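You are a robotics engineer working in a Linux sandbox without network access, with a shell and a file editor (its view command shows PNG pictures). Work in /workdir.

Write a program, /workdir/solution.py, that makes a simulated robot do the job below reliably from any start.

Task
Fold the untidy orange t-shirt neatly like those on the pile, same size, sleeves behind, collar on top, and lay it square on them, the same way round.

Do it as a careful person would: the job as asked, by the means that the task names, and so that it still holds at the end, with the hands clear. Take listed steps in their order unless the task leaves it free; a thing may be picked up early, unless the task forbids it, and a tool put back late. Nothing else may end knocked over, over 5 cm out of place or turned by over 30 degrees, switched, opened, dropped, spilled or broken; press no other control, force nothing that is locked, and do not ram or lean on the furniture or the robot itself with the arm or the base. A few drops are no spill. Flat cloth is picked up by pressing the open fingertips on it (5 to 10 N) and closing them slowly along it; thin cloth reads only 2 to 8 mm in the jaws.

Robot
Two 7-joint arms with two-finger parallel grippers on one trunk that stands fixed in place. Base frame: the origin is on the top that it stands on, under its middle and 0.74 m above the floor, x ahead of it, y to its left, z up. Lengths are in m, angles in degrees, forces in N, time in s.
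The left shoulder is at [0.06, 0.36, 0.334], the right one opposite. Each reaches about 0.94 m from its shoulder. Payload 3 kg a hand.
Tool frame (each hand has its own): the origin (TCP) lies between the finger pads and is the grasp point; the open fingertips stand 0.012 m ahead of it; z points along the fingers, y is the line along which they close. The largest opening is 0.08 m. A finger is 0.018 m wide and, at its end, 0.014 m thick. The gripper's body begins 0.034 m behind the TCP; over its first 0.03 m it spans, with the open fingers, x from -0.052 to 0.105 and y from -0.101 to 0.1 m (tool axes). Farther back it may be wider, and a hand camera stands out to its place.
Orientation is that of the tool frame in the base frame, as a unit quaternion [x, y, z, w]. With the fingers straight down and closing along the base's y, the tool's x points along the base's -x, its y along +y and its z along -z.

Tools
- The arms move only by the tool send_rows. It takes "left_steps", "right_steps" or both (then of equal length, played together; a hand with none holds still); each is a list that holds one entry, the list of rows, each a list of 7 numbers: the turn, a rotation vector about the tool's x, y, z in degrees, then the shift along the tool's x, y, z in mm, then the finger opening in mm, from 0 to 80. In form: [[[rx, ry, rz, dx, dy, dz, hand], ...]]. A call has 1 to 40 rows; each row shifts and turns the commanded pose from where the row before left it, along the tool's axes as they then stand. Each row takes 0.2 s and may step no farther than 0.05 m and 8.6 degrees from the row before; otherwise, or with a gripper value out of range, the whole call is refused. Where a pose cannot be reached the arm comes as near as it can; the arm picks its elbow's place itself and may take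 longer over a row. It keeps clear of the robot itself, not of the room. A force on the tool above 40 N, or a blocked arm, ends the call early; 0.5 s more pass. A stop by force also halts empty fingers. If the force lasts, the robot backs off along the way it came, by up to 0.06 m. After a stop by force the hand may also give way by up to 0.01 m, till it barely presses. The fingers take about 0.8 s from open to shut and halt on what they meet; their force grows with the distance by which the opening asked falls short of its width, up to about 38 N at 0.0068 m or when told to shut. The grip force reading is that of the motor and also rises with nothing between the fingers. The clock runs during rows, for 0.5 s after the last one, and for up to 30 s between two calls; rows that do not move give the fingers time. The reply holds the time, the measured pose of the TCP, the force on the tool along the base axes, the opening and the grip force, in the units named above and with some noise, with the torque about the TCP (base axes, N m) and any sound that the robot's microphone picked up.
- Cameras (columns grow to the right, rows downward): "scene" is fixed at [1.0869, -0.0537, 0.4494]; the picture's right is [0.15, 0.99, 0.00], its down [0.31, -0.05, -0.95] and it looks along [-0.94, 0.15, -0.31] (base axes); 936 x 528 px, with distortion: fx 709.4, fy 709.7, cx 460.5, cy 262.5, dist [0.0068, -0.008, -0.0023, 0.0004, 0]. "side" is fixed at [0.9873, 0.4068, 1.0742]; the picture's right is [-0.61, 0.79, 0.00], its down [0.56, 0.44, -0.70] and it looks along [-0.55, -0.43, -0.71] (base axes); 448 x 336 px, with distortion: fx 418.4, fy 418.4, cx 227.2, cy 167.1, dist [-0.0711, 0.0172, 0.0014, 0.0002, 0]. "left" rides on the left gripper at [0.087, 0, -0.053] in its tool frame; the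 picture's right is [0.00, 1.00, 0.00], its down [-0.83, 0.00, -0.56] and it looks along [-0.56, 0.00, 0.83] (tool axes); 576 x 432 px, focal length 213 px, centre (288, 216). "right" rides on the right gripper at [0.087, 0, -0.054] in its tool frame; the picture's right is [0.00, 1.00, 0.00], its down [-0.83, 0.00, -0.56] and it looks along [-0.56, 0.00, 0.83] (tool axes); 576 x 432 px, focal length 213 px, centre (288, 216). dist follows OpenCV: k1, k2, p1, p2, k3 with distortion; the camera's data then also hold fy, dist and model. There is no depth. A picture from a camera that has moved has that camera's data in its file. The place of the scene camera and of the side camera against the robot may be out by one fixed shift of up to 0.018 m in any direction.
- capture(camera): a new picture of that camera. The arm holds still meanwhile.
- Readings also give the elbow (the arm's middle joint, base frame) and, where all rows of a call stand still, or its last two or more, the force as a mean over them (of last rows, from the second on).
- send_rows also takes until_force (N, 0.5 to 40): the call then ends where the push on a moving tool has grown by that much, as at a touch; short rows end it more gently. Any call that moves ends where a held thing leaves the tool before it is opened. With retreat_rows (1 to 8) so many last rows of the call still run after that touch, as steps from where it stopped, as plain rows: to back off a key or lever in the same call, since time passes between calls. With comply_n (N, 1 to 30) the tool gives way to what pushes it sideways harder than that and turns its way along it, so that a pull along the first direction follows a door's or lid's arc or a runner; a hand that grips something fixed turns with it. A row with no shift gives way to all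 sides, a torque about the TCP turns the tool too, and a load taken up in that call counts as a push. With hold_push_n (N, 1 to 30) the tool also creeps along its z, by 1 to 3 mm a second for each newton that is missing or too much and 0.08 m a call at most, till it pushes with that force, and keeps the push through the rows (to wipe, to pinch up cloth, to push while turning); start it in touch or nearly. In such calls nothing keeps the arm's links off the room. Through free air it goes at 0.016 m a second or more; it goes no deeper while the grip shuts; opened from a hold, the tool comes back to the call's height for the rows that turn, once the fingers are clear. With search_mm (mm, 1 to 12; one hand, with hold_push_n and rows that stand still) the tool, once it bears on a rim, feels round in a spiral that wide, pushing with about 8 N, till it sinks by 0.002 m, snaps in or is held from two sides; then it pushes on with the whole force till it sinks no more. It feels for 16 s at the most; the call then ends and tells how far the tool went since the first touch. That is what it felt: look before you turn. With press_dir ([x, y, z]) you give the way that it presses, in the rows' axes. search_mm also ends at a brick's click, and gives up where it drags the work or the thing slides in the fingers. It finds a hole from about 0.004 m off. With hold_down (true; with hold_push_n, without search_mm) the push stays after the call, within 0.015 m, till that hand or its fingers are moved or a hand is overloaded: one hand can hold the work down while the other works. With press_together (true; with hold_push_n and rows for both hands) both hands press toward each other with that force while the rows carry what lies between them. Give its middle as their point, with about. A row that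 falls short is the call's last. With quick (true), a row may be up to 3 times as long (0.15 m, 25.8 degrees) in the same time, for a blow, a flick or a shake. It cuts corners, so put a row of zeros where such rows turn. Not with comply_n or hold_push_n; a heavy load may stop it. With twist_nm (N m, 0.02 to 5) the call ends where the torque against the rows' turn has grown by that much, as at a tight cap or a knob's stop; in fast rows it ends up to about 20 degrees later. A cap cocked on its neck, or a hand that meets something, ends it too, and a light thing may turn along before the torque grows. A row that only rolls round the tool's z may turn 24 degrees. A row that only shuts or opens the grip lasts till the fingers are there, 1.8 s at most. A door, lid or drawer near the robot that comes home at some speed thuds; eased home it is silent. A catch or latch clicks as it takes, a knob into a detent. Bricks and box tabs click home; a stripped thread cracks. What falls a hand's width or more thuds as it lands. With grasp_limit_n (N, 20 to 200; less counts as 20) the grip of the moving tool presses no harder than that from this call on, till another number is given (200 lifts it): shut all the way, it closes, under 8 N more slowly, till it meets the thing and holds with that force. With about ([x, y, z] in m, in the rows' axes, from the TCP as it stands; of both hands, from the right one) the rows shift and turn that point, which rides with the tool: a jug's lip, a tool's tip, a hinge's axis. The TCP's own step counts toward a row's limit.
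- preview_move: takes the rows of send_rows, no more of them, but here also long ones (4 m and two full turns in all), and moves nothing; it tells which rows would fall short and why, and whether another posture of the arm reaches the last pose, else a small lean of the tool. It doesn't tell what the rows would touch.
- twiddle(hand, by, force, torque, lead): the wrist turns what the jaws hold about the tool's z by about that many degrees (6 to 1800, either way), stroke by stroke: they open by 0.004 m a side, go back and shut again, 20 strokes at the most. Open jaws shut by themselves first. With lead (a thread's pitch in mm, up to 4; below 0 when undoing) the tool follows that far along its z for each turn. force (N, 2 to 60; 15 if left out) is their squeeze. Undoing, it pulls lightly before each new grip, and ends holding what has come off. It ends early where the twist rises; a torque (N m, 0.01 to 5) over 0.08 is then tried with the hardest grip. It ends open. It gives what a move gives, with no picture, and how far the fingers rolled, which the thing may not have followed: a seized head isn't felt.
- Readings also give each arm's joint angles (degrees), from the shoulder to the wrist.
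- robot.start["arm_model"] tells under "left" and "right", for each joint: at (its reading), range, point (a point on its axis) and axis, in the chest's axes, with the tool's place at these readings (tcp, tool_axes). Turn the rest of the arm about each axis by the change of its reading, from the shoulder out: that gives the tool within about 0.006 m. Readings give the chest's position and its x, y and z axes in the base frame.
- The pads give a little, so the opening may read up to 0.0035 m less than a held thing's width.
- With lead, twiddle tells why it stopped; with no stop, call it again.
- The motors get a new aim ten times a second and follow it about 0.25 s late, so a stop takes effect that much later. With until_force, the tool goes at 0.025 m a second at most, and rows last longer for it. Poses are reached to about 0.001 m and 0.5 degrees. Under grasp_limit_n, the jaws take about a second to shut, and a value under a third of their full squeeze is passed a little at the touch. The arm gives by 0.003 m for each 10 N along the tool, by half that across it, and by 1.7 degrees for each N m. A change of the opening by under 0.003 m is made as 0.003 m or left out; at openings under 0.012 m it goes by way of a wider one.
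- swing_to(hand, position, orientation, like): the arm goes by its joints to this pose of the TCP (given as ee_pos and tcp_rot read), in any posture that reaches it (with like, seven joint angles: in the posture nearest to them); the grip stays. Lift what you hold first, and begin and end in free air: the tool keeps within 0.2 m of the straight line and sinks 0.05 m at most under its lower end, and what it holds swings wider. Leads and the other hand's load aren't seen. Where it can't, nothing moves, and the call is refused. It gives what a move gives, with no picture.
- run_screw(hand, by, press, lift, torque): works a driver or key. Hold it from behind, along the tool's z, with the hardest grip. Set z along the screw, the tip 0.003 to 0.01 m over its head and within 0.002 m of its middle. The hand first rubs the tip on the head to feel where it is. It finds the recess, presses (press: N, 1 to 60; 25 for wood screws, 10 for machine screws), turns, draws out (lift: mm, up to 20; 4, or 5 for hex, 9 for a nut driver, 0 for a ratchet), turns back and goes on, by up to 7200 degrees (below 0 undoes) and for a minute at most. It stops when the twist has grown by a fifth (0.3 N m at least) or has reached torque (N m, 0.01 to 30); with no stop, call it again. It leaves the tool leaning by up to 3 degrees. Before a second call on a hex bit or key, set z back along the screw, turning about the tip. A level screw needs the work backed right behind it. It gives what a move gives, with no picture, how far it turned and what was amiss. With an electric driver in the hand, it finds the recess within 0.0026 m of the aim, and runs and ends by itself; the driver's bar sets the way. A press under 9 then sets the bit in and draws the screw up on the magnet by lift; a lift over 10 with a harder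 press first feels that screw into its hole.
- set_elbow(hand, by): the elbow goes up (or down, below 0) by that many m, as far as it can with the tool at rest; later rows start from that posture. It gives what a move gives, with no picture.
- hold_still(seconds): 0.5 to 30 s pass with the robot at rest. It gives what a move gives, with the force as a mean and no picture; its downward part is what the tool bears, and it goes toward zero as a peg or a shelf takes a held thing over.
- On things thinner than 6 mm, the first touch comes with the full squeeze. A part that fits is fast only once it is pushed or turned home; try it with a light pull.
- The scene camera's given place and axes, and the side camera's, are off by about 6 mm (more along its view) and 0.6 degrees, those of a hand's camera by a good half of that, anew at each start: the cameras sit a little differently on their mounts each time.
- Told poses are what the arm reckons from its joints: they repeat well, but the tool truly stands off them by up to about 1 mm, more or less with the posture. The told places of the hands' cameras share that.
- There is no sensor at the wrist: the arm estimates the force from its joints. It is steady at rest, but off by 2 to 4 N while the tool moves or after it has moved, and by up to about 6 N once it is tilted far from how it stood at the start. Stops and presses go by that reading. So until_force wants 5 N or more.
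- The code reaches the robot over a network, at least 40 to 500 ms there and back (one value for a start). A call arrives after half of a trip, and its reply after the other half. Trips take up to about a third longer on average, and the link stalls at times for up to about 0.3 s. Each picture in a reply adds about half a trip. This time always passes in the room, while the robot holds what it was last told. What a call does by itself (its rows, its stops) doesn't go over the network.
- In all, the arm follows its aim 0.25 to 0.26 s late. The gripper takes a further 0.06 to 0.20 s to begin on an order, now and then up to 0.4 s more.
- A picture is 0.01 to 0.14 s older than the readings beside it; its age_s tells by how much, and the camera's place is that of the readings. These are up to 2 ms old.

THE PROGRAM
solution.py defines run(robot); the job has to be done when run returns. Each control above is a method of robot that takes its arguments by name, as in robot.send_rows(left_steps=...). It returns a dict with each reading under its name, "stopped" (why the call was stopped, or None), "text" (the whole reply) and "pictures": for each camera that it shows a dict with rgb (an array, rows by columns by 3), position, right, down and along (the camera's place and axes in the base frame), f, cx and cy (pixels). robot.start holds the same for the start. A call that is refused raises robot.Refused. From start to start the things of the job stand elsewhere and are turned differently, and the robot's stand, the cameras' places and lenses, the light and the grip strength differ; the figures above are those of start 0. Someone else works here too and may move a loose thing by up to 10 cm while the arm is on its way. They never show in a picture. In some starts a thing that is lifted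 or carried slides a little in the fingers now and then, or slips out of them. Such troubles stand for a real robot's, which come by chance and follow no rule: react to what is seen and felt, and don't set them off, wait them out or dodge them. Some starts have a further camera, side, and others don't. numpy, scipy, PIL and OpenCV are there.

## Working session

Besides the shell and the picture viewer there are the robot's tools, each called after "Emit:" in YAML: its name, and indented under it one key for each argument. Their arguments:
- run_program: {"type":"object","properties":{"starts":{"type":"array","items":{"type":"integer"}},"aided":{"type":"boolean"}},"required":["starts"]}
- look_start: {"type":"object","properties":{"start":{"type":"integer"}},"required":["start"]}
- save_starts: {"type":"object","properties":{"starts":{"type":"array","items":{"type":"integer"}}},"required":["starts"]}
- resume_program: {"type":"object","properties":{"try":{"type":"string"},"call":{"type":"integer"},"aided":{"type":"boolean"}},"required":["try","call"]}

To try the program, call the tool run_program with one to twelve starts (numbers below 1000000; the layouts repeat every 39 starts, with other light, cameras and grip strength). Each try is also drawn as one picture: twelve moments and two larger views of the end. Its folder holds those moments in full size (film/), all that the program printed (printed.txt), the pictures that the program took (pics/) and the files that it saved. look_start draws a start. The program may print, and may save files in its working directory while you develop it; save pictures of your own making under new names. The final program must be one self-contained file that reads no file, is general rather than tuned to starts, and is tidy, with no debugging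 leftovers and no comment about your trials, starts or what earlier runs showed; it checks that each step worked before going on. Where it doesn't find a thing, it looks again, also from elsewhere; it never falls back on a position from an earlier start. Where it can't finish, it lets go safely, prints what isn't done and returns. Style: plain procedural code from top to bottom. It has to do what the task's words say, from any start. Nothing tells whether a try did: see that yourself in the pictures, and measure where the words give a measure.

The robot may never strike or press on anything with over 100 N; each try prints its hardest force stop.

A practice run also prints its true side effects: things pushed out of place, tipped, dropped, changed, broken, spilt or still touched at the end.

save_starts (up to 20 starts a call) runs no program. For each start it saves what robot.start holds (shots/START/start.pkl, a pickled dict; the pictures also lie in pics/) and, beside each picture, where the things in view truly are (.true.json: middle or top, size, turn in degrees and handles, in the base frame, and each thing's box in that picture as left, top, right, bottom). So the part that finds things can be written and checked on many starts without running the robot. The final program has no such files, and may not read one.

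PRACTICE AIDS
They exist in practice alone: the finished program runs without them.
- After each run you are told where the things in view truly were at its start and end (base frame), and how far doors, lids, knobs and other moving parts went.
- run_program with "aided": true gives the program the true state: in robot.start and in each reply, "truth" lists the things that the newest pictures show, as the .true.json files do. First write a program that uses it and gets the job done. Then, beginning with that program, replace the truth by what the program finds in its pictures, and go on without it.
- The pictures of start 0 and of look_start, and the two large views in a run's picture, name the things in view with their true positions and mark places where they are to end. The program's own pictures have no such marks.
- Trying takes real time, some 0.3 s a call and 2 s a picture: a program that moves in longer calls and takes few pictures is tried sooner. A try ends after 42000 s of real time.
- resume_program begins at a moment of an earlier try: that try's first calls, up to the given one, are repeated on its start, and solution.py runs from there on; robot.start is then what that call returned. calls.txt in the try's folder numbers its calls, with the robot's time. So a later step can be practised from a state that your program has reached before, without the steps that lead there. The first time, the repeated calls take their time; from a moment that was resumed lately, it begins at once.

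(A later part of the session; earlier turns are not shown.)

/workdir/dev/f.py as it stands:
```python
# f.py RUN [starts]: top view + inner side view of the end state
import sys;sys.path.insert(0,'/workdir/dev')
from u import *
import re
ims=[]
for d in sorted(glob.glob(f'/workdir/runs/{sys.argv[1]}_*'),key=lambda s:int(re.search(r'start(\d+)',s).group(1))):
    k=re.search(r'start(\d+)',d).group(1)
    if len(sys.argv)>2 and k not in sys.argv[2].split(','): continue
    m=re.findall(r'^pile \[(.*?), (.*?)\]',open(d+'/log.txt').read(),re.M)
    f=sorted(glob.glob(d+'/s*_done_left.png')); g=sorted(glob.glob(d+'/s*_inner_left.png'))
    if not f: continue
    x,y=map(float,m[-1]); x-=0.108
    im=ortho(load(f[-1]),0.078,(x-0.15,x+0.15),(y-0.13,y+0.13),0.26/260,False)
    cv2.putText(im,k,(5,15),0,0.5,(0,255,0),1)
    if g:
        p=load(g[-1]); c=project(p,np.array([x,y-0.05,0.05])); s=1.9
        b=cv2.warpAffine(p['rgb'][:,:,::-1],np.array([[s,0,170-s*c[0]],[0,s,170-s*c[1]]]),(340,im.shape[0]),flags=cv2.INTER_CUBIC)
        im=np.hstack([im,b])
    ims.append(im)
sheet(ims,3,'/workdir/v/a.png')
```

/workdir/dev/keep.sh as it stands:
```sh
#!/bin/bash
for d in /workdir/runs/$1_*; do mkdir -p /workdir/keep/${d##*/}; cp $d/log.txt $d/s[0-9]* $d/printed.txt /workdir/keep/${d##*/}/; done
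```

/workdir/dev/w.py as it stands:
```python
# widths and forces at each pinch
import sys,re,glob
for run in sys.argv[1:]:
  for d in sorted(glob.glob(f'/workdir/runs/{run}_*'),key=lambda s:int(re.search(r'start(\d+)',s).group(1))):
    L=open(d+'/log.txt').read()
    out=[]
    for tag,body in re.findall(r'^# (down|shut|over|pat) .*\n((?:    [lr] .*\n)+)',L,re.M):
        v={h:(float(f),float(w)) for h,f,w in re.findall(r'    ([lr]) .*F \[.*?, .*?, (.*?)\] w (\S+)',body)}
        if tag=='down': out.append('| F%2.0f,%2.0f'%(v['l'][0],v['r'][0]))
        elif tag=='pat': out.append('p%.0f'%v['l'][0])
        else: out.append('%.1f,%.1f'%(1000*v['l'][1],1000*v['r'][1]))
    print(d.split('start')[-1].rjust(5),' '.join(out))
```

Emit:
run_program:
  starts: [14,15,16,17,18,19,20,21,24,25,26,27]
  aided: true

```text
start 14: the program ran to its end; ended at 260 s after 143 calls; force stops 0; side effects: none; picture: runs/032_start14/film.png
truly, at the start (base frame, m): orange t-shirt middle [0.312, -0.024, 0.006], its own corners (two of the hem, then the upper outer ends) [[0.279, -0.076, 0.013], [0.291, 0.245, 0.013], [0.288, -0.039, 0.017], [0.389, -0.053, 0.021]], the middle of its top edge [0.225, -0.189, 0.002], 60% lying open; folded orange t-shirt middle [0.323, 0.432, 0.052], turned 90.0 degrees; folded orange t-shirt middle [0.31, 0.433, 0.031], turned 91.0 degrees; folded orange t-shirt middle [0.319, 0.43, 0.01], turned 89.0 degrees
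truly, at the end (base frame, m): orange t-shirt middle [0.334, 0.432, 0.073], its own corners (two of the hem, then the upper outer ends) [[0.227, 0.392, 0.07], [0.227, 0.483, 0.068], [0.313, 0.384, 0.071], [0.288, 0.475, 0.076]], the middle of its top edge [0.222, 0.428, 0.069], 27% lying open; folded orange t-shirt middle [0.323, 0.432, 0.052], turned 90.0 degrees; folded orange t-shirt middle [0.31, 0.433, 0.031], turned 91.0 degrees; folded orange t-shirt middle [0.319, 0.43, 0.01], turned 89.0 degrees
Laying the cloth back: a pose is out of reach
The shirt lies folded on the pile.

start 15: the program ran to its end; ended at 215 s after 130 calls; force stops 0; side effects: none; picture: runs/032_start15/film.png
truly, at the start (base frame, m): orange t-shirt middle [0.281, -0.043, 0.006], its own corners (two of the hem, then the upper outer ends) [[0.267, -0.103, 0.013], [0.174, 0.205, 0.013], [0.263, -0.065, 0.017], [0.363, -0.046, 0.021]], the middle of its top edge [0.252, -0.228, 0.002], 60% lying open; folded orange t-shirt middle [0.323, 0.432, 0.052], turned 90.0 degrees; folded orange t-shirt middle [0.31, 0.433, 0.031], turned 91.0 degrees; folded orange t-shirt middle [0.319, 0.43, 0.01], turned 89.0 degrees
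truly, at the end (base frame, m): orange t-shirt middle [0.328, 0.435, 0.073], its own corners (two of the hem, then the upper outer ends) [[0.241, 0.39, 0.068], [0.236, 0.505, 0.066], [0.274, 0.404, 0.067], [0.297, 0.486, 0.077]], the middle of its top edge [0.211, 0.417, 0.064], 29% lying open; folded orange t-shirt middle [0.323, 0.432, 0.052], turned 90.0 degrees; folded orange t-shirt middle [0.31, 0.433, 0.031], turned 91.0 degrees; folded orange t-shirt middle [0.319, 0.43, 0.01], turned 89.0 degrees
The shirt lies folded on the pile.

start 16: the program ran to its end; ended at 211 s after 131 calls; force stops 0; side effects: none; picture: runs/032_start16/film.png
truly, at the start (base frame, m): orange t-shirt middle [0.239, 0.05, 0.006], its own corners (two of the hem, then the upper outer ends) [[0.203, -0.001, 0.013], [0.232, 0.32, 0.013], [0.214, 0.036, 0.017], [0.315, 0.017, 0.021]], the middle of its top edge [0.144, -0.111, 0.002], 60% lying open; folded orange t-shirt middle [0.273, 0.482, 0.052], turned 90.0 degrees; folded orange t-shirt middle [0.26, 0.483, 0.031], turned 91.0 degrees; folded orange t-shirt middle [0.269, 0.48, 0.01], turned 89.0 degrees
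truly, at the end (base frame, m): orange t-shirt middle [0.287, 0.488, 0.074], its own corners (two of the hem, then the upper outer ends) [[0.196, 0.448, 0.071], [0.196, 0.522, 0.068], [0.25, 0.442, 0.071], [0.233, 0.528, 0.077]], the middle of its top edge [0.167, 0.494, 0.064], 29% lying open; folded orange t-shirt middle [0.273, 0.482, 0.052], turned 90.0 degrees; folded orange t-shirt middle [0.26, 0.483, 0.031], turned 91.0 degrees; folded orange t-shirt middle [0.269, 0.48, 0.01], turned 89.0 degrees
The shirt lies folded on the pile.

start 17: the program ran to its end; ended at 191 s after 127 calls; force stops 0; side effects: none; picture: runs/032_start17/film.png
truly, at the start (base frame, m): orange t-shirt middle [0.252, -0.033, 0.006], its own corners (two of the hem, then the upper outer ends) [[0.235, -0.093, 0.013], [0.155, 0.219, 0.013], [0.233, -0.054, 0.017], [0.334, -0.039, 0.021]], the middle of its top edge [0.215, -0.217, 0.002], 60% lying open; folded orange t-shirt middle [0.323, 0.432, 0.052], turned 90.0 degrees; folded orange t-shirt middle [0.31, 0.433, 0.031], turned 91.0 degrees; folded orange t-shirt middle [0.319, 0.43, 0.01], turned 89.0 degrees
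truly, at the end (base frame, m): orange t-shirt middle [0.331, 0.434, 0.073], its own corners (two of the hem, then the upper outer ends) [[0.225, 0.369, 0.076], [0.222, 0.475, 0.072], [0.285, 0.395, 0.072], [0.299, 0.487, 0.076]], the middle of its top edge [0.222, 0.425, 0.072], 27% lying open; folded orange t-shirt middle [0.323, 0.432, 0.052], turned 90.0 degrees; folded orange t-shirt middle [0.31, 0.433, 0.031], turned 91.0 degrees; folded orange t-shirt middle [0.319, 0.43, 0.01], turned 89.0 degrees
The shirt lies folded on the pile.

start 18: the program ran to its end; ended at 228 s after 140 calls; force stops 0; side effects: none; picture: runs/032_start18/film.png
truly, at the start (base frame, m): orange t-shirt middle [0.305, -0.117, 0.006], its own corners (two of the hem, then the upper outer ends) [[0.292, -0.178, 0.013], [0.187, 0.126, 0.013], [0.287, -0.14, 0.017], [0.387, -0.117, 0.021]], the middle of its top edge [0.283, -0.303, 0.002], 60% lying open; folded orange t-shirt middle [0.323, 0.332, 0.052], turned 90.0 degrees; folded orange t-shirt middle [0.31, 0.333, 0.031], turned 91.0 degrees
truly, at the end (base frame, m): orange t-shirt middle [0.328, 0.333, 0.073], its own corners (two of the hem, then the upper outer ends) [[0.242, 0.305, 0.073], [0.224, 0.383, 0.066], [0.287, 0.288, 0.071], [0.296, 0.377, 0.075]], the middle of its top edge [0.209, 0.326, 0.063], 28% lying open; folded orange t-shirt middle [0.323, 0.332, 0.052], turned 90.0 degrees; folded orange t-shirt middle [0.31, 0.333, 0.031], turned 91.0 degrees; folded orange t-shirt middle [0.319, 0.33, 0.01], turned 89.0 degrees
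Too little cloth in the fingers; pinching again.
The shirt lies folded on the pile.

start 19: the program ran to its end; ended at 244 s after 124 calls; force stops 0; side effects: none; picture: runs/032_start19/film.png
truly, at the start (base frame, m): orange t-shirt middle [0.266, 0.005, 0.006], its own corners (two of the hem, then the upper outer ends) [[0.224, -0.041, 0.013], [0.291, 0.274, 0.013], [0.239, -0.006, 0.017], [0.337, -0.037, 0.021]], the middle of its top edge [0.152, -0.144, 0.002], 60% lying open; folded orange t-shirt middle [0.323, 0.432, 0.052], turned 90.0 degrees; folded orange t-shirt middle [0.31, 0.433, 0.031], turned 91.0 degrees; folded orange t-shirt middle [0.319, 0.43, 0.01], turned 89.0 degrees
truly, at the end (base frame, m): orange t-shirt middle [0.332, 0.433, 0.073], its own corners (two of the hem, then the upper outer ends) [[0.235, 0.386, 0.074], [0.236, 0.462, 0.077], [0.295, 0.396, 0.078], [0.298, 0.482, 0.076]], the middle of its top edge [0.218, 0.429, 0.064], 29% lying open; folded orange t-shirt middle [0.323, 0.432, 0.052], turned 90.0 degrees; folded orange t-shirt middle [0.31, 0.433, 0.031], turned 91.0 degrees; folded orange t-shirt middle [0.319, 0.43, 0.01], turned 89.0 degrees
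The shirt lies folded on the pile.

start 20: the program ran to its end; ended at 240 s after 130 calls; force stops 0; side effects: none; picture: runs/032_start20/film.png
truly, at the start (base frame, m): orange t-shirt middle [0.23, -0.005, 0.006], its own corners (two of the hem, then the upper outer ends) [[0.196, -0.056, 0.013], [0.214, 0.265, 0.013], [0.206, -0.019, 0.017], [0.307, -0.035, 0.021]], the middle of its top edge [0.14, -0.168, 0.002], 60% lying open; folded orange t-shirt middle [0.323, 0.432, 0.052], turned 90.0 degrees; folded orange t-shirt middle [0.31, 0.433, 0.031], turned 91.0 degrees; folded orange t-shirt middle [0.319, 0.43, 0.01], turned 89.0 degrees
truly, at the end (base frame, m): orange t-shirt middle [0.327, 0.429, 0.073], its own corners (two of the hem, then the upper outer ends) [[0.231, 0.39, 0.069], [0.228, 0.469, 0.069], [0.288, 0.372, 0.071], [0.296, 0.474, 0.076]], the middle of its top edge [0.21, 0.42, 0.063], 27% lying open; folded orange t-shirt middle [0.323, 0.432, 0.052], turned 90.0 degrees; folded orange t-shirt middle [0.31, 0.433, 0.031], turned 91.0 degrees; folded orange t-shirt middle [0.319, 0.43, 0.01], turned 89.0 degrees
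The shirt lies folded on the pile.

start 21: the program ran to its end; ended at 226 s after 128 calls; force stops 0; side effects: none; picture: runs/032_start21/film.png
truly, at the start (base frame, m): orange t-shirt middle [0.225, 0.024, 0.006], its own corners (two of the hem, then the upper outer ends) [[0.222, -0.038, 0.013], [0.073, 0.247, 0.013], [0.211, -0.001, 0.017], [0.306, 0.037, 0.021]], the middle of its top edge [0.231, -0.163, 0.002], 60% lying open; folded orange t-shirt middle [0.273, 0.482, 0.052], turned 90.0 degrees; folded orange t-shirt middle [0.26, 0.483, 0.031], turned 91.0 degrees; folded orange t-shirt middle [0.269, 0.48, 0.01], turned 89.0 degrees
truly, at the end (base frame, m): orange t-shirt middle [0.281, 0.482, 0.073], its own corners (two of the hem, then the upper outer ends) [[0.19, 0.422, 0.068], [0.185, 0.538, 0.069], [0.24, 0.441, 0.067], [0.236, 0.525, 0.076]], the middle of its top edge [0.161, 0.478, 0.064], 30% lying open; folded orange t-shirt middle [0.273, 0.482, 0.052], turned 90.0 degrees; folded orange t-shirt middle [0.26, 0.483, 0.031], turned 91.0 degrees; folded orange t-shirt middle [0.269, 0.48, 0.01], turned 89.0 degrees
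The shirt lies folded on the pile.

start 24: the program ran to its end; ended at 194 s after 124 calls; force stops 0; side effects: none; picture: runs/032_start24/film.png
truly, at the start (base frame, m): orange t-shirt middle [0.284, -0.006, 0.006], its own corners (two of the hem, then the upper outer ends) [[0.271, -0.067, 0.013], [0.166, 0.237, 0.013], [0.266, -0.029, 0.017], [0.366, -0.006, 0.021]], the middle of its top edge [0.262, -0.192, 0.002], 60% lying open; folded orange t-shirt middle [0.323, 0.432, 0.052], turned 90.0 degrees; folded orange t-shirt middle [0.31, 0.433, 0.031], turned 91.0 degrees; folded orange t-shirt middle [0.319, 0.43, 0.01], turned 89.0 degrees
truly, at the end (base frame, m): orange t-shirt middle [0.327, 0.436, 0.073], its own corners (two of the hem, then the upper outer ends) [[0.23, 0.389, 0.071], [0.224, 0.481, 0.067], [0.287, 0.394, 0.071], [0.291, 0.49, 0.077]], the middle of its top edge [0.211, 0.434, 0.064], 29% lying open; folded orange t-shirt middle [0.323, 0.432, 0.052], turned 90.0 degrees; folded orange t-shirt middle [0.31, 0.433, 0.031], turned 91.0 degrees; folded orange t-shirt middle [0.319, 0.43, 0.01], turned 89.0 degrees
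The shirt lies folded on the pile.

start 25: the program ran to its end; ended at 211 s after 130 calls; force stops 0; side effects: none; picture: runs/032_start25/film.png
truly, at the start (base frame, m): orange t-shirt middle [0.226, -0.06, 0.006], its own corners (two of the hem, then the upper outer ends) [[0.2, -0.117, 0.013], [0.167, 0.203, 0.013], [0.204, -0.078, 0.017], [0.306, -0.078, 0.021]], the middle of its top edge [0.163, -0.236, 0.002], 60% lying open; folded orange t-shirt middle [0.323, 0.382, 0.052], turned 90.0 degrees; folded orange t-shirt middle [0.31, 0.383, 0.031], turned 91.0 degrees; folded orange t-shirt middle [0.319, 0.38, 0.01], turned 89.0 degrees
truly, at the end (base frame, m): orange t-shirt middle [0.337, 0.381, 0.073], its own corners (two of the hem, then the upper outer ends) [[0.229, 0.343, 0.067], [0.237, 0.412, 0.07], [0.303, 0.343, 0.071], [0.315, 0.438, 0.076]], the middle of its top edge [0.224, 0.373, 0.068], 28% lying open; folded orange t-shirt middle [0.323, 0.382, 0.052], turned 90.0 degrees; folded orange t-shirt middle [0.31, 0.383, 0.031], turned 91.0 degrees; folded orange t-shirt middle [0.319, 0.38, 0.01], turned 89.0 degrees
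The shirt lies folded on the pile.

start 26: the program ran to its end; ended at 211 s after 128 calls; force stops 0; side effects: none; picture: runs/032_start26/film.png
truly, at the start (base frame, m): orange t-shirt middle [0.288, 0.002, 0.006], its own corners (two of the hem, then the upper outer ends) [[0.249, -0.046, 0.013], [0.298, 0.272, 0.013], [0.262, -0.01, 0.017], [0.361, -0.036, 0.021]], the middle of its top edge [0.182, -0.152, 0.002], 60% lying open; folded orange t-shirt middle [0.323, 0.432, 0.052], turned 90.0 degrees; folded orange t-shirt middle [0.31, 0.433, 0.031], turned 91.0 degrees; folded orange t-shirt middle [0.319, 0.43, 0.01], turned 89.0 degrees
truly, at the end (base frame, m): orange t-shirt middle [0.333, 0.43, 0.074], its own corners (two of the hem, then the upper outer ends) [[0.233, 0.388, 0.071], [0.218, 0.472, 0.073], [0.3, 0.379, 0.071], [0.309, 0.48, 0.076]], the middle of its top edge [0.221, 0.42, 0.068], 26% lying open; folded orange t-shirt middle [0.323, 0.432, 0.052], turned 90.0 degrees; folded orange t-shirt middle [0.31, 0.433, 0.031], turned 91.0 degrees; folded orange t-shirt middle [0.319, 0.43, 0.01], turned 89.0 degrees
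The shirt lies folded on the pile.

start 27: the program ran to its end; ended at 243 s after 125 calls; force stops 0; side effects: none; picture: runs/032_start27/film.png
truly, at the start (base frame, m): orange t-shirt middle [0.266, 0.005, 0.006], its own corners (two of the hem, then the upper outer ends) [[0.252, -0.055, 0.013], [0.157, 0.252, 0.013], [0.248, -0.017, 0.017], [0.349, 0.003, 0.021]], the middle of its top edge [0.238, -0.18, 0.002], 60% lying open; folded orange t-shirt middle [0.323, 0.432, 0.052], turned 90.0 degrees; folded orange t-shirt middle [0.31, 0.433, 0.031], turned 91.0 degrees; folded orange t-shirt middle [0.319, 0.43, 0.01], turned 89.0 degrees
truly, at the end (base frame, m): orange t-shirt middle [0.334, 0.436, 0.075], its own corners (two of the hem, then the upper outer ends) [[0.228, 0.396, 0.073], [0.241, 0.465, 0.067], [0.305, 0.382, 0.073], [0.305, 0.484, 0.078]], the middle of its top edge [0.222, 0.439, 0.065], 26% lying open; folded orange t-shirt middle [0.323, 0.432, 0.052], turned 90.0 degrees; folded orange t-shirt middle [0.31, 0.433, 0.031], turned 91.0 degrees; folded orange t-shirt middle [0.319, 0.43, 0.01], turned 89.0 degrees
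The shirt lies folded on the pile.
```

```bash
cd /workdir; dev/keep.sh 032 >/dev/null 2>&1; python3 dev/f.py 032; python3 dev/a2.py 032; python3 dev/w.py 032; grep -h ^grown runs/032_*/log.txt | tr '\n' ' '; echo; for d in $(ls -d runs/032_* | sort -V); do echo -n "${d##*_} "; grep -o "'top_z': [0-9.]*" $d/log.txt | cut -d' ' -f2 | tr '\n' ' '; grep -h '^packet' $d/log.txt | tail -1 | cut -c25-70; done; grep -B9 -A8 "# STOP" runs/032_start14/log.txt | cut -c1-420
```

```text
032_start14   -17  26 n -9 |  -25  40 n -4 |  -37  52 n  1 |  -39  52 n -3 | hem-neck x 5 5 w ('0.007', '0.0065') fin [-5, 4, -6, 10, 68, 1] 0.092
032_start15   -20  25 n-15 |  -23  45 n-17 |  -40  65 n-13 |  -42  73 n-15 | hem-neck x 30 25 w ('0.0065', '0.0054') fin [-3, 11, -13, 8, 83, 9] 0.092
032_start16   -22  17 n  5 |  -21  23 n  8 |  -26  42 n 20 |  -33  41 n 13 | hem-neck x 29 29 w ('0.0071', '0.0059') fin [-13, 6, -16, 5, 76, -10] 0.096
032_start17   -23  18 n -7 |  -30  26 n -5 |  -57  43 n -1 |  -62  44 n -6 | hem-neck x 3 0 w ('0.0063', '0.0063') fin [-3, 7, -12, 7, 68, 0] 0.093
032_start18   -17  25 n -2 |  -18  30 n -2 |  -25  54 n -6 |  -27  51 n -6 | hem-neck x 33 15 w ('0.0057', '0.0064') fin [-3, 13, -4, 6, 83, -1] 0.093
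032_start19   -21  23 n -9 |  -26  25 n -9 |  -42  38 n -1 |  -45  31 n -2 | hem-neck x 17 18 w ('0.007', '0.007') fin [-7, 5, -6, 9, 74, 1] 0.093
032_start20   -19  14 n  2 |  -12  40 n  6 |  -28  48 n  1 |  -40  39 n-10 | hem-neck x 21 18 w ('0.0064', '0.0062') fin [-4, 12, 2, 6, 81, 0] 0.09
032_start21   -26  22 n  5 |  -36  48 n  0 |  -49  68 n 11 |  -59  57 n -3 | hem-neck x 29 24 w ('0.0075', '0.0064') fin [-8, 13, -7, 11, 81, -2] 0.093
032_start24   -17  19 n  3 |  -16  34 n  7 |  -37  49 n  6 |  -42  50 n  3 | hem-neck x 19 13 w ('0.0064', '0.0062') fin [-2, 11, -12, 3, 80, -4] 0.093
032_start25   -19  29 n -9 |  -24  44 n -7 |  -36  35 n -8 |  -39  30 n -9 | hem-neck x 5 13 w ('0.0072', '0.0078') fin [-6, 3, -3, 4, 66, 7] 0.091
032_start26   -17  12 n  2 |  -24  16 n -4 |  -39  47 n -4 |  -42  42 n-10 | hem-neck x 12 -3 w ('0.0062', '0.0067') fin [-9, 10, -2, 7, 70, 0] 0.092
032_start27    -8  11 n  2 |  -15  50 n  2 |  -33  36 n 11 |  -35  34 n  8 | hem-neck x 6 19 w ('0.0073', '0.0062') fin [-9, 4, -9, -1, 72, -5] 0.092
   14 | F 0, 0 3.4,2.3 3.4,2.1 3.4,2.1 3.4,2.1 | F 5, 3 2.6,2.1 2.6,2.1 | F 4, 2 2.1,2.1 1.8,2.1 | F 6, 3 4.4,2.9 4.4,2.6 | F 4, 2 6.5,2.6 4.2,2.6 4.2,2.6 | F 4, 2 7.0,6.5 6.5,6.0 6.2,5.7 p5 p5 p7 p6 p5 p5 p5 p3 p4
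   15 | F 1, 3 2.7,2.4 2.7,2.4 2.7,2.4 2.7,2.4 | F 7, 9 3.5,2.2 3.5,2.2 | F 7, 3 2.7,2.4 2.4,2.4 | F 8, 7 3.0,4.1 3.0,3.8 3.0,3.8 | F 6, 4 6.5,5.4 6.5,5.4 5.7,4.9 p4 p5 p4 p3 p3 p2 p3 p1 p4 p4 p3 p2
   16 | F 1, 2 2.9,2.6 2.9,2.6 2.9,2.5 2.9,2.5 | F 6, 2 2.3,2.5 2.3,2.5 | F 4, 5 2.5,2.9 2.5,2.9 | F 3, 2 2.1,2.5 2.1,2.5 2.1,2.5 | F 3, 5 7.1,5.9 6.7,5.9 6.4,5.1 p6 p6 p4 p8 p7 p6 p5 p5 p3 p6 p2 p4
   17 | F 0, 4 2.9,2.0 2.9,2.0 2.9,2.0 2.9,2.0 | F 3, 5 2.1,2.0 2.1,2.0 | F 4, 7 2.0,2.4 2.0,2.4 | F 8, 4 2.0,2.7 2.0,2.7 2.0,2.7 | F 4, 6 6.3,6.3 6.2,6.2 6.0,5.7 p6 p5 p7 p8 p8 p6 p5 p3 p4 p5
   18 | F 1, 4 2.7,2.9 2.7,2.9 2.7,2.9 2.7,2.9 | F 5, 5 0.0,2.0 | F 3, 7 2.3,2.0 2.3,2.0 | F 3, 8 2.0,2.7 1.8,2.6 | F 7, 3 4.6,3.4 2.9,3.2 2.9,3.2 | F 6, 6 5.7,6.4 5.6,6.2 5.5,5.9 p6 p8 p7 p8 p6 p7 p6 p6 p4 p3
   19 | F 1, 3 3.4,2.2 3.4,2.2 3.4,2.2 3.4,2.2 | F 3, 5 3.7,1.9 3.7,1.9 | F 3, 6 2.5,2.9 2.5,2.9 | F 6, 7 2.1,3.2 1.9,3.2 1.9,3.2 | F 4, 6 7.0,7.0 6.6,6.9 6.5,6.5 p7 p8 p8 p6 p7 p5 p3 p3 p8
   20 | F-0, 2 2.8,2.2 2.8,2.2 2.8,2.2 2.8,2.2 | F 5, 4 3.6,2.0 3.6,2.0 | F 4, 4 2.2,3.6 2.2,3.6 | F 5, 6 3.1,4.8 3.1,3.1 3.1,3.1 | F 6, 6 6.4,6.2 5.9,6.2 5.6,5.6 p3 p3 p-0 p2 p4 p3 p1 p5 p1 p2 p2 p1
   21 | F 4, 2 3.2,2.7 3.0,2.7 3.0,2.6 3.0,2.6 | F 6, 3 3.8,1.9 3.7,1.9 | F 4, 4 2.2,2.6 2.2,2.6 | F 4, 6 3.0,5.4 3.0,3.0 3.0,2.9 | F 5, 3 7.5,6.4 6.6,6.2 5.9,5.4 p4 p4 p4 p7 p6 p5 p4 p5 p6 p5
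   24 | F 0, 4 2.8,2.5 2.8,2.5 2.8,2.5 2.8,2.5 | F 5, 3 3.4,1.7 3.4,1.7 | F 3, 5 1.7,2.8 1.7,2.8 | F 8, 8 2.2,4.5 2.2,3.9 2.2,3.9 | F 7, 5 6.4,6.2 5.9,5.9 5.6,5.6 p7 p7 p6 p6 p5 p5 p6 p4 p7
   25 | F 2, 4 3.3,2.1 3.3,2.1 3.0,1.8 3.0,1.8 | F 2, 2 2.1,1.8 2.1,1.8 | F 6, 4 1.8,2.1 1.8,2.1 | F 6, 7 3.0,3.0 3.0,3.0 3.0,3.0 | F 4, 6 7.2,7.8 6.6,6.9 6.3,6.6 p6 p4 p4 p4 p5 p7 p5 p4 p2 p4 p2 p3
   26 | F 3, 0 3.6,2.6 3.6,2.6 3.6,2.6 3.6,2.6 | F 3, 2 2.4,1.9 2.4,1.9 | F 5, 1 2.4,3.1 2.2,3.1 | F 6, 2 2.9,2.9 2.9,2.9 2.9,2.9 | F 7, 2 6.2,6.7 6.0,6.7 5.8,6.2 p7 p6 p9 p8 p9 p8 p6 p6 p5 p7
   27 | F 2, 3 2.9,2.0 2.9,2.0 2.9,2.0 2.6,2.0 | F 5, 2 1.8,1.8 1.8,1.8 | F 6, 4 2.0,2.4 2.0,2.4 | F 9, 5 2.4,2.4 2.4,2.2 2.4,2.2 | F 5, 5 7.3,6.2 7.0,6.2 6.6,5.5 p4 p7 p5 p3 p4 p5 p4 p4 p6
grown 0.0274 grown 0.027 grown 0.0321 grown 0.0309 grown 0.0319 grown 0.0283 grown 0.0302 grown 0.0288 grown 0.026 grown 0.028 grown 0.0285 grown 0.0291 
start14 0.021 0.019 0.017 0.021 0.025 0.025 0.039 0.321 0.101 0.092 1.5 w 0.1792 l 0.2167 out 0.0058 [[-91, 89], [
start15 0.021 0.024 0.025 0.029 0.028 0.038 0.32 0.098 0.092 1.0 w 0.1808 l 0.2143 out 0.0036 [[-92, 90], [
start16 0.021 0.019 0.016 0.021 0.034 0.038 0.314 0.097 0.096  0.25 w 0.1798 l 0.2029 out 0.0048 [[-94, 94],
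start17 0.021 0.019 0.018 0.025 0.03 0.04 0.317 0.099 0.093 5.25 w 0.1774 l 0.2158 out 0.0011 [[-88, 89], 
start18 0.021 0.02 0.019 0.019 0.027 0.026 0.039 0.318 0.096 0.093  -12.75 w 0.1825 l 0.2199 out 0.0046 [[-95, 93
start19 0.021 0.02 0.018 0.029 0.028 0.037 0.319 0.099 0.093 2.25 w 0.1784 l 0.2124 out 0.0032 [[-90, 92], 
start20 0.021 0.02 0.016 0.022 0.03 0.036 0.32 0.1 0.09  0.0 w 0.175 l 0.2125 out 0.005 [[-92, 87], [-
start21 0.021 0.021 0.021 0.022 0.032 0.035 0.317 0.098 0.093  5.0 w 0.185 l 0.2031 out 0.002 [[-94, 94], [-
start24 0.021 0.019 0.019 0.02 0.026 0.04 0.319 0.095 0.093 0.0 w 0.177 l 0.212 out 0.006 [[-94, 91], [-90
start25 0.021 0.019 0.014 0.02 0.026 0.034 0.321 0.099 0.091  -3.75 w 0.1816 l 0.2139 out 0.0028 [[-93, 91]
start26 0.021 0.02 0.018 0.022 0.026 0.039 0.323 0.097 0.092  5.75 w 0.175 l 0.2122 out 0.003 [[-88, 90], [
start27 0.021 0.019 0.014 0.026 0.029 0.035 0.321 0.097 0.092 0.0 w 0.177 l 0.216 out 0.005 [[-93, 88], [-89
# down t=138.5 real=2347 
    l [0.1192, 0.0624, 0.0179] e [0.5, -0.5, 1.5] F [0.5, -1.3, 5.5] w 0.0317 0.0 [43, 25, 43, 166, 51, -17, -57]
    r [0.1214, -0.0726, 0.0179] e [0.3, 0.7, 1.5] F [0.2, 0.6, 3.2] w 0.0325 0.1 [30, 24, 25, 156, -113, 4, 75]
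# shut t=141.5 real=2436 
    l [0.1349, 0.0632, 0.0176] e [0.2, 0.0, 1.2] F [-2.1, 0.7, 5.0] w 0.0044 36.1 [41, 24, 42, 166, 49, -16, -58]
    r [0.1364, -0.0729, 0.0174] e [-0.7, 0.2, 1.0] F [-1.2, -0.7, 3.0] w 0.0029 36.1 [31, 24, 21, 156, -109, 2, 68]
# over t=143.8 real=2508 
    l [0.1839, 0.0642, 0.1148] e [0.4, 0.2, 0.2] F [0.1, 0.0, 1.0] w 0.0044 36.5 [23, -12, 49, 167, 50, 27, -64]
    r [0.1859, -0.0722, 0.116] e [-0.0, 0.0, 1.4] F [-1.0, -2.1, -1.4] w 0.0026 35.9 [84, 16, -36, 144, -139, -33, 102]
# STOP t=145.2 real=2549 
    l [0.2393, 0.0646, 0.1493] e [-269.7, -5.1, 107.3] F [0.1, -0.2, 0.0] w 0.0044 36.0 [16, -16, 44, 163, 41, 37, -65]
    r [0.2104, -0.0724, 0.133] e [-301.0, -5.9, 91.0] F [-2.0, -0.1, -1.6] w 0.0026 35.8 [49, 13, 1, 139, -157, -33, 119]
    text: ['right hand out of reach, approached as far as the arm can: row 2 (row 2: joint 6, 7 at its end (1 is at the shoulder); short by 0.035 m and 1.0 degrees)']
FOLD FAILED
preview left hand would fall short: row 9, 10, 11, 12, 13 (row 9: the arm would meet the other arm; short by 0.014 m and 3.0 degrees; another posture of the arm reaches the last pose)
right hand would fall short: row 2, 3, 4, 5, 6, 7, 8, 9, 10, 11, 12, 13 (row 2: join
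# ready t=153.6 real=2667 
    r [0.4501, -0.3997, 0.2795] e [0.0, 0.0, 0.0] F [0.1, -1.5, -0.7] w 0.0278 0.1 [-10, -11, 4, 137, -1, 74, -5]
```

View /workdir/v/a.png

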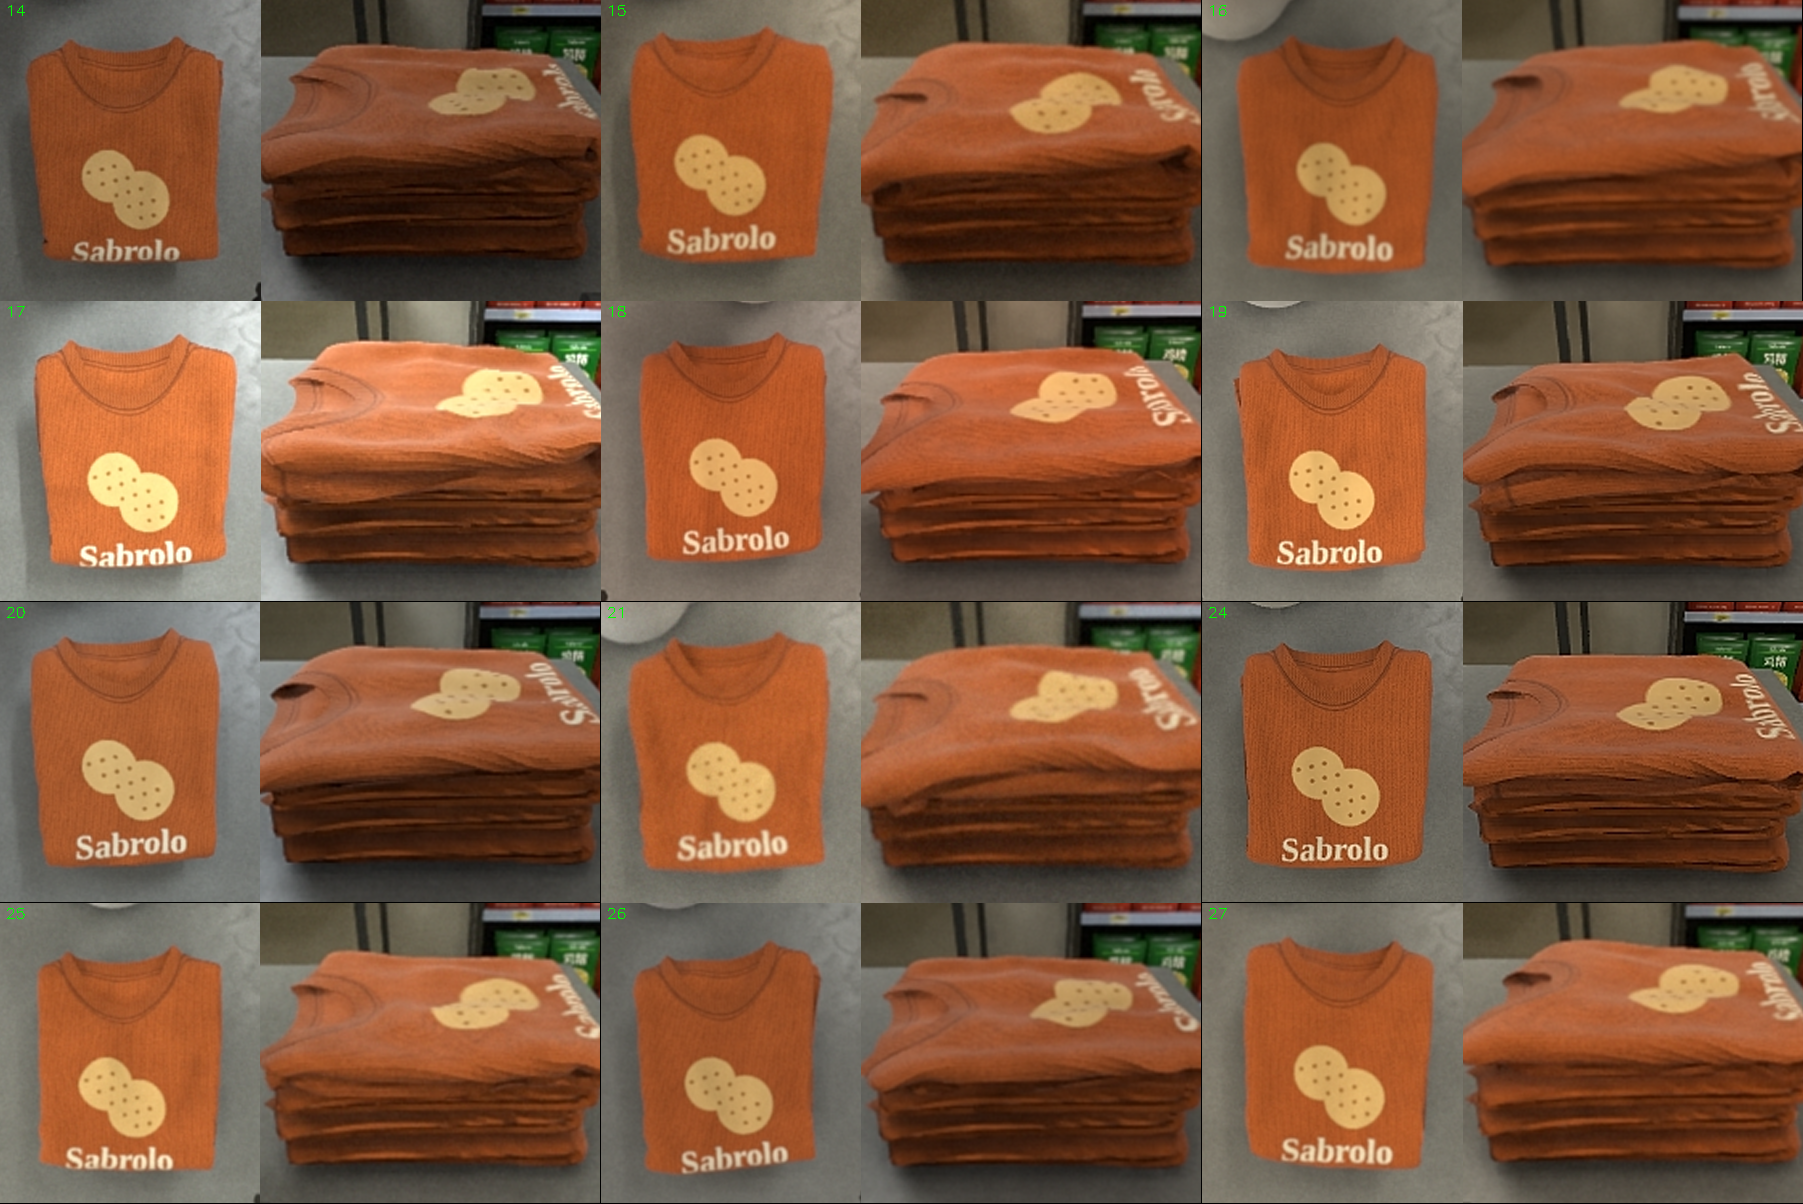

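```bash
cd /workdir; python3 dev/a1.py 032 | cut -c1-220; grep -h '^pile' runs/032_*/log.txt | cut -c1-110 | head -30; python3 dev/s.py 032 - 'foldedleft|packet' 9 200 0.08 0.58 -0.15 0.12 0.008
```

```text
 032_start14 flat [-160, -162] [156, 164] ax -0.2 | shift -8 -7 R [-81, -83, -83, -82, -84] seam [156, 165] | w [176, 177, 177, 176, 172] hem off -0.5 neck -3 corn -20 23 tips [323, -48] [329, 49]
 032_start15 flat [-161, -163] [152, 165] ax 0.3 | shift -1 -8 R [-88, -89, -84, -79, -76] seam [153, 164] | w [179, 180, 183, 182, 181] hem off 0.0 neck -15 corn -20 25 tips [341, -39] [325, 46]
 032_start16 flat [-163, -168] [155, 157] ax 0.3 | shift -7 -11 R [-91, -94, -94, -95, -89] seam [155, 160] | w [174, 180, 183, 184, 180] hem off 3.5 neck 5 corn -22 17 tips [324, -45] [334, 43]
 032_start17 flat [-159, -164] [156, 163] ax -0.6 | shift -9 -7 R [-88, -89, -87, -84, -82] seam [156, 164] | w [171, 179, 178, 176, 174] hem off 1.0 neck -7 corn -23 18 tips [332, -49] [326, 50]
 032_start18 flat [-157, -163] [155, 166] ax -0.5 | shift 0 -4 R [-89, -95, -94, -90, -88] seam [155, 164] | w [177, 183, 185, 182, 177] hem off -1.5 neck -2 corn -17 25 tips [332, -46] [326, 35]
 032_start19 flat [-160, -163] [157, 162] ax 0.8 | shift -3 -9 R [-81, -82, -82, -82, -80] seam [156, 164] | w [170, 179, 180, 179, 179] hem off -2.0 neck -9 corn -21 23 tips [326, -39] [324, 44]
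 032_start20 flat [-162, -164] [155, 164] ax 0.3 | shift -6 -5 R [-88, -92, -91, -88, -85] seam [155, 163] | w [168, 175, 176, 171, 169] hem off 4.5 neck 2 corn -19 14 tips [328, -52] [330, 37]
 032_start21 flat [-160, -164] [157, 160] ax -0.4 | shift -3 -6 R [-92, -95, -94, -94, -88] seam [156, 161] | w [174, 182, 181, 178, 173] hem off 2.0 neck 5 corn -26 22 tips [329, -49] [337, 37]
 032_start24 flat [-159, -162] [153, 163] ax 1.1 | shift -5 -5 R [-83, -87, -90, -85, -84] seam [153, 163] | w [172, 179, 180, 173, 168] hem off 0.0 neck 3 corn -17 19 tips [326, -47] [325, 62]
 032_start25 flat [-160, -163] [156, 164] ax 1.1 | shift -3 -8 R [-85, -86, -83, -82, -81] seam [156, 163] | w [180, 180, 179, 179, 177] hem off -3.0 neck -9 corn -19 29 tips [328, -43] [327, 53]
 032_start26 flat [-161, -163] [158, 162] ax 0.8 | shift -7 -6 R [-88, -92, -92, -88, -86] seam [158, 163] | w [166, 171, 172, 170, 165] hem off 4.5 neck 2 corn -17 12 tips [328, -49] [326, 39]
 032_start27 flat [-163, -166] [155, 162] ax 1.1 | shift -4 -8 R [-88, -95, -94, -88, -85] seam [154, 163] | w [167, 175, 176, 172, 170] hem off 1.0 neck 2 corn -8 11 tips [335, -47] [327, 46]
pile [0.4305, 0.4321] -179.6828 w 0.1774 l 0.2138 z 0.0561 mark [0.066, 0.0014]
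pile [0.4305, 0.4321] -179.6231 w 0.1776 l 0.2138 z 0.0561 mark [0.0655, 0.0014]
pile [0.4309, 0.4335] -179.6418 w 0.179 l 0.2157 z 0.0563 mark [0.0666, 0.0014]
pile [0.4315, 0.4344] -179.2539 w 0.1793 l 0.2159 z 0.0563 mark [0.066, 0.0016]
pile [0.3819, 0.4836] -178.8687 w 0.1808 l 0.2179 z 0.0535 mark [0.0685, 0.0013]
pile [0.3819, 0.4819] -179.6882 w 0.1802 l 0.2177 z 0.0535 mark [0.0668, 0.001]
pile [0.431, 0.4322] -179.5828 w 0.1775 l 0.2136 z 0.0555 mark [0.0662, 0.0009]
pile [0.431, 0.4322] -179.6367 w 0.1778 l 0.2143 z 0.0555 mark [0.0657, 0.001]
pile [0.4309, 0.3304] 179.6138 w 0.1807 l 0.2173 z 0.0566 mark [0.0669, 0.0005]
pile [0.431, 0.3316] 179.9438 w 0.1795 l 0.217 z 0.0566 mark [0.0662, 0.001]
pile [0.431, 0.433] -179.2028 w 0.1779 l 0.2147 z 0.0549 mark [0.0664, 0.0014]
pile [0.431, 0.4322] -179.6684 w 0.1779 l 0.2157 z 0.0549 mark [0.0661, 0.001]
pile [0.4305, 0.4325] -179.355 w 0.1782 l 0.2151 z 0.0564 mark [0.0664, 0.001]
pile [0.43, 0.431] -179.8161 w 0.1781 l 0.2148 z 0.0564 mark [0.0657, 0.0006]
pile [0.3819, 0.4822] -179.5922 w 0.179 l 0.2163 z 0.0561 mark [0.0678, 0.0008]
pile [0.381, 0.4809] 179.8824 w 0.1788 l 0.2151 z 0.0561 mark [0.0656, 0.0007]
pile [0.43, 0.4309] -179.9937 w 0.1773 l 0.215 z 0.0553 mark [0.0661, 0.001]
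pile [0.4309, 0.4319] -179.7607 w 0.1778 l 0.2158 z 0.0553 mark [0.0663, 0.0012]
pile [0.431, 0.3817] -179.9701 w 0.1777 l 0.214 z 0.0554 mark [0.0664, 0.0014]
pile [0.431, 0.3823] -179.7915 w 0.1782 l 0.2148 z 0.0554 mark [0.0659, 0.0012]
pile [0.43, 0.4319] -179.3243 w 0.1779 l 0.2136 z 0.0549 mark [0.0662, 0.0012]
pile [0.43, 0.4313] -179.5582 w 0.178 l 0.2146 z 0.0549 mark [0.0661, 0.0012]
pile [0.432, 0.4318] -179.6926 w 0.1787 l 0.2157 z 0.0566 mark [0.0671, 0.001]
pile [0.431, 0.4318] -179.6883 w 0.1788 l 0.2148 z 0.0566 mark [0.0655, 0.0009]
24
```

View /workdir/v/a.png

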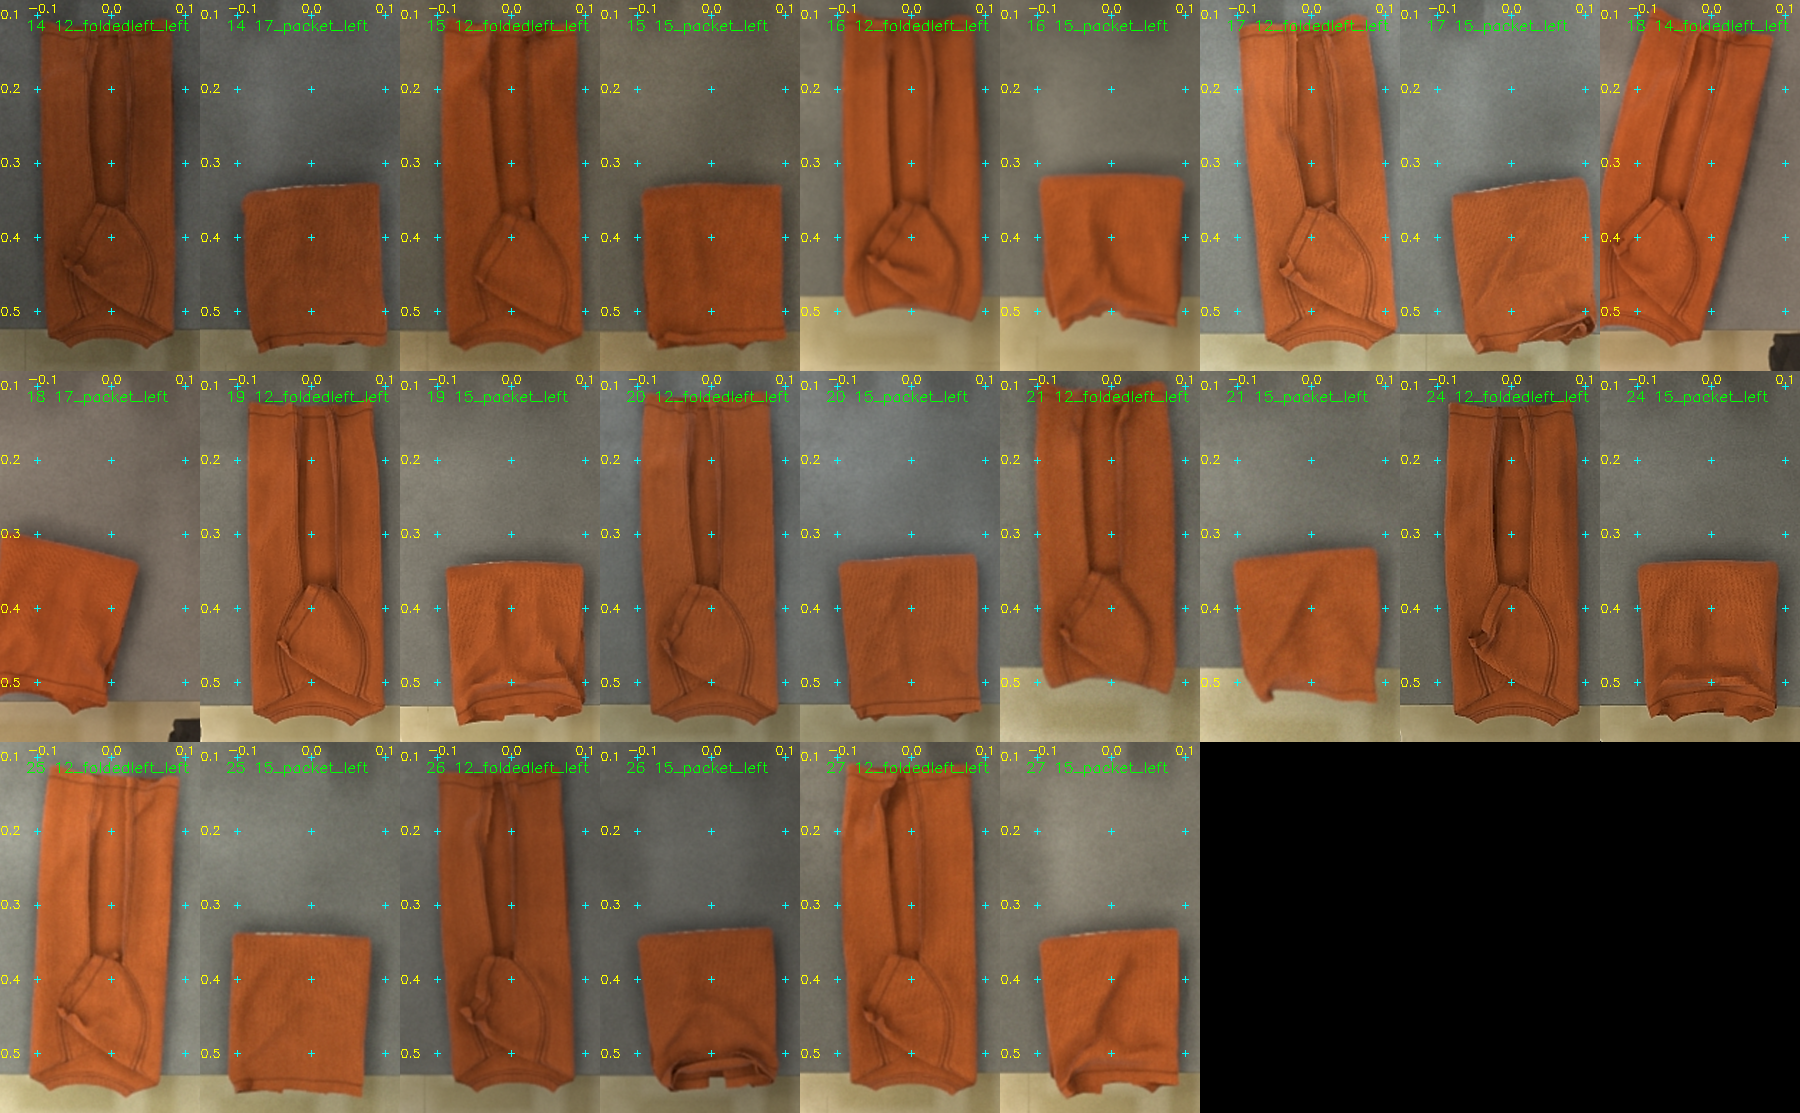

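Emit:
save_starts:
  starts: [500,501,502,503,504,505,506,507,508,509,510,511,512,513,514,515,516,517,518,519]

```text
shots/500: start.pkl, pics/000_scene.true.json, pics/000_right.true.json, pics/000_left.true.json, pics/000_side.true.json
shots/501: start.pkl, pics/000_scene.true.json, pics/000_right.true.json, pics/000_left.true.json, pics/000_side.true.json
shots/502: start.pkl, pics/000_scene.true.json, pics/000_right.true.json, pics/000_left.true.json, pics/000_side.true.json
shots/503: start.pkl, pics/000_scene.true.json, pics/000_right.true.json, pics/000_left.true.json, pics/000_side.true.json
shots/504: start.pkl, pics/000_scene.true.json, pics/000_right.true.json, pics/000_left.true.json, pics/000_side.true.json
shots/505: start.pkl, pics/000_scene.true.json, pics/000_right.true.json, pics/000_left.true.json, pics/000_side.true.json
shots/506: start.pkl, pics/000_scene.true.json, pics/000_right.true.json, pics/000_left.true.json, pics/000_side.true.json
shots/507: start.pkl, pics/000_scene.true.json, pics/000_right.true.json, pics/000_left.true.json, pics/000_side.true.json
shots/508: start.pkl, pics/000_scene.true.json, pics/000_right.true.json, pics/000_left.true.json, pics/000_side.true.json
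shots/509: start.pkl, pics/000_scene.true.json, pics/000_right.true.json, pics/000_left.true.json, pics/000_side.true.json
shots/510: start.pkl, pics/000_scene.true.json, pics/000_right.true.json, pics/000_left.true.json, pics/000_side.true.json
shots/511: start.pkl, pics/000_scene.true.json, pics/000_right.true.json, pics/000_left.true.json, pics/000_side.true.json
shots/512: start.pkl, pics/000_scene.true.json, pics/000_right.true.json, pics/000_left.true.json, pics/000_side.true.json
shots/513: start.pkl, pics/000_scene.true.json, pics/000_right.true.json, pics/000_left.true.json, pics/000_side.true.json
shots/514: start.pkl, pics/000_scene.true.json, pics/000_right.true.json, pics/000_left.true.json, pics/000_side.true.json
shots/515: start.pkl, pics/000_scene.true.json, pics/000_right.true.json, pics/000_left.true.json, pics/000_side.true.json
shots/516: start.pkl, pics/000_scene.true.json, pics/000_right.true.json, pics/000_left.true.json, pics/000_side.true.json
shots/517: start.pkl, pics/000_scene.true.json, pics/000_right.true.json, pics/000_left.true.json, pics/000_side.true.json
shots/518: start.pkl, pics/000_scene.true.json, pics/000_right.true.json, pics/000_left.true.json, pics/000_side.true.json
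shots/519: start.pkl, pics/000_scene.true.json, pics/000_right.true.json, pics/000_left.true.json, pics/000_side.true.json
```

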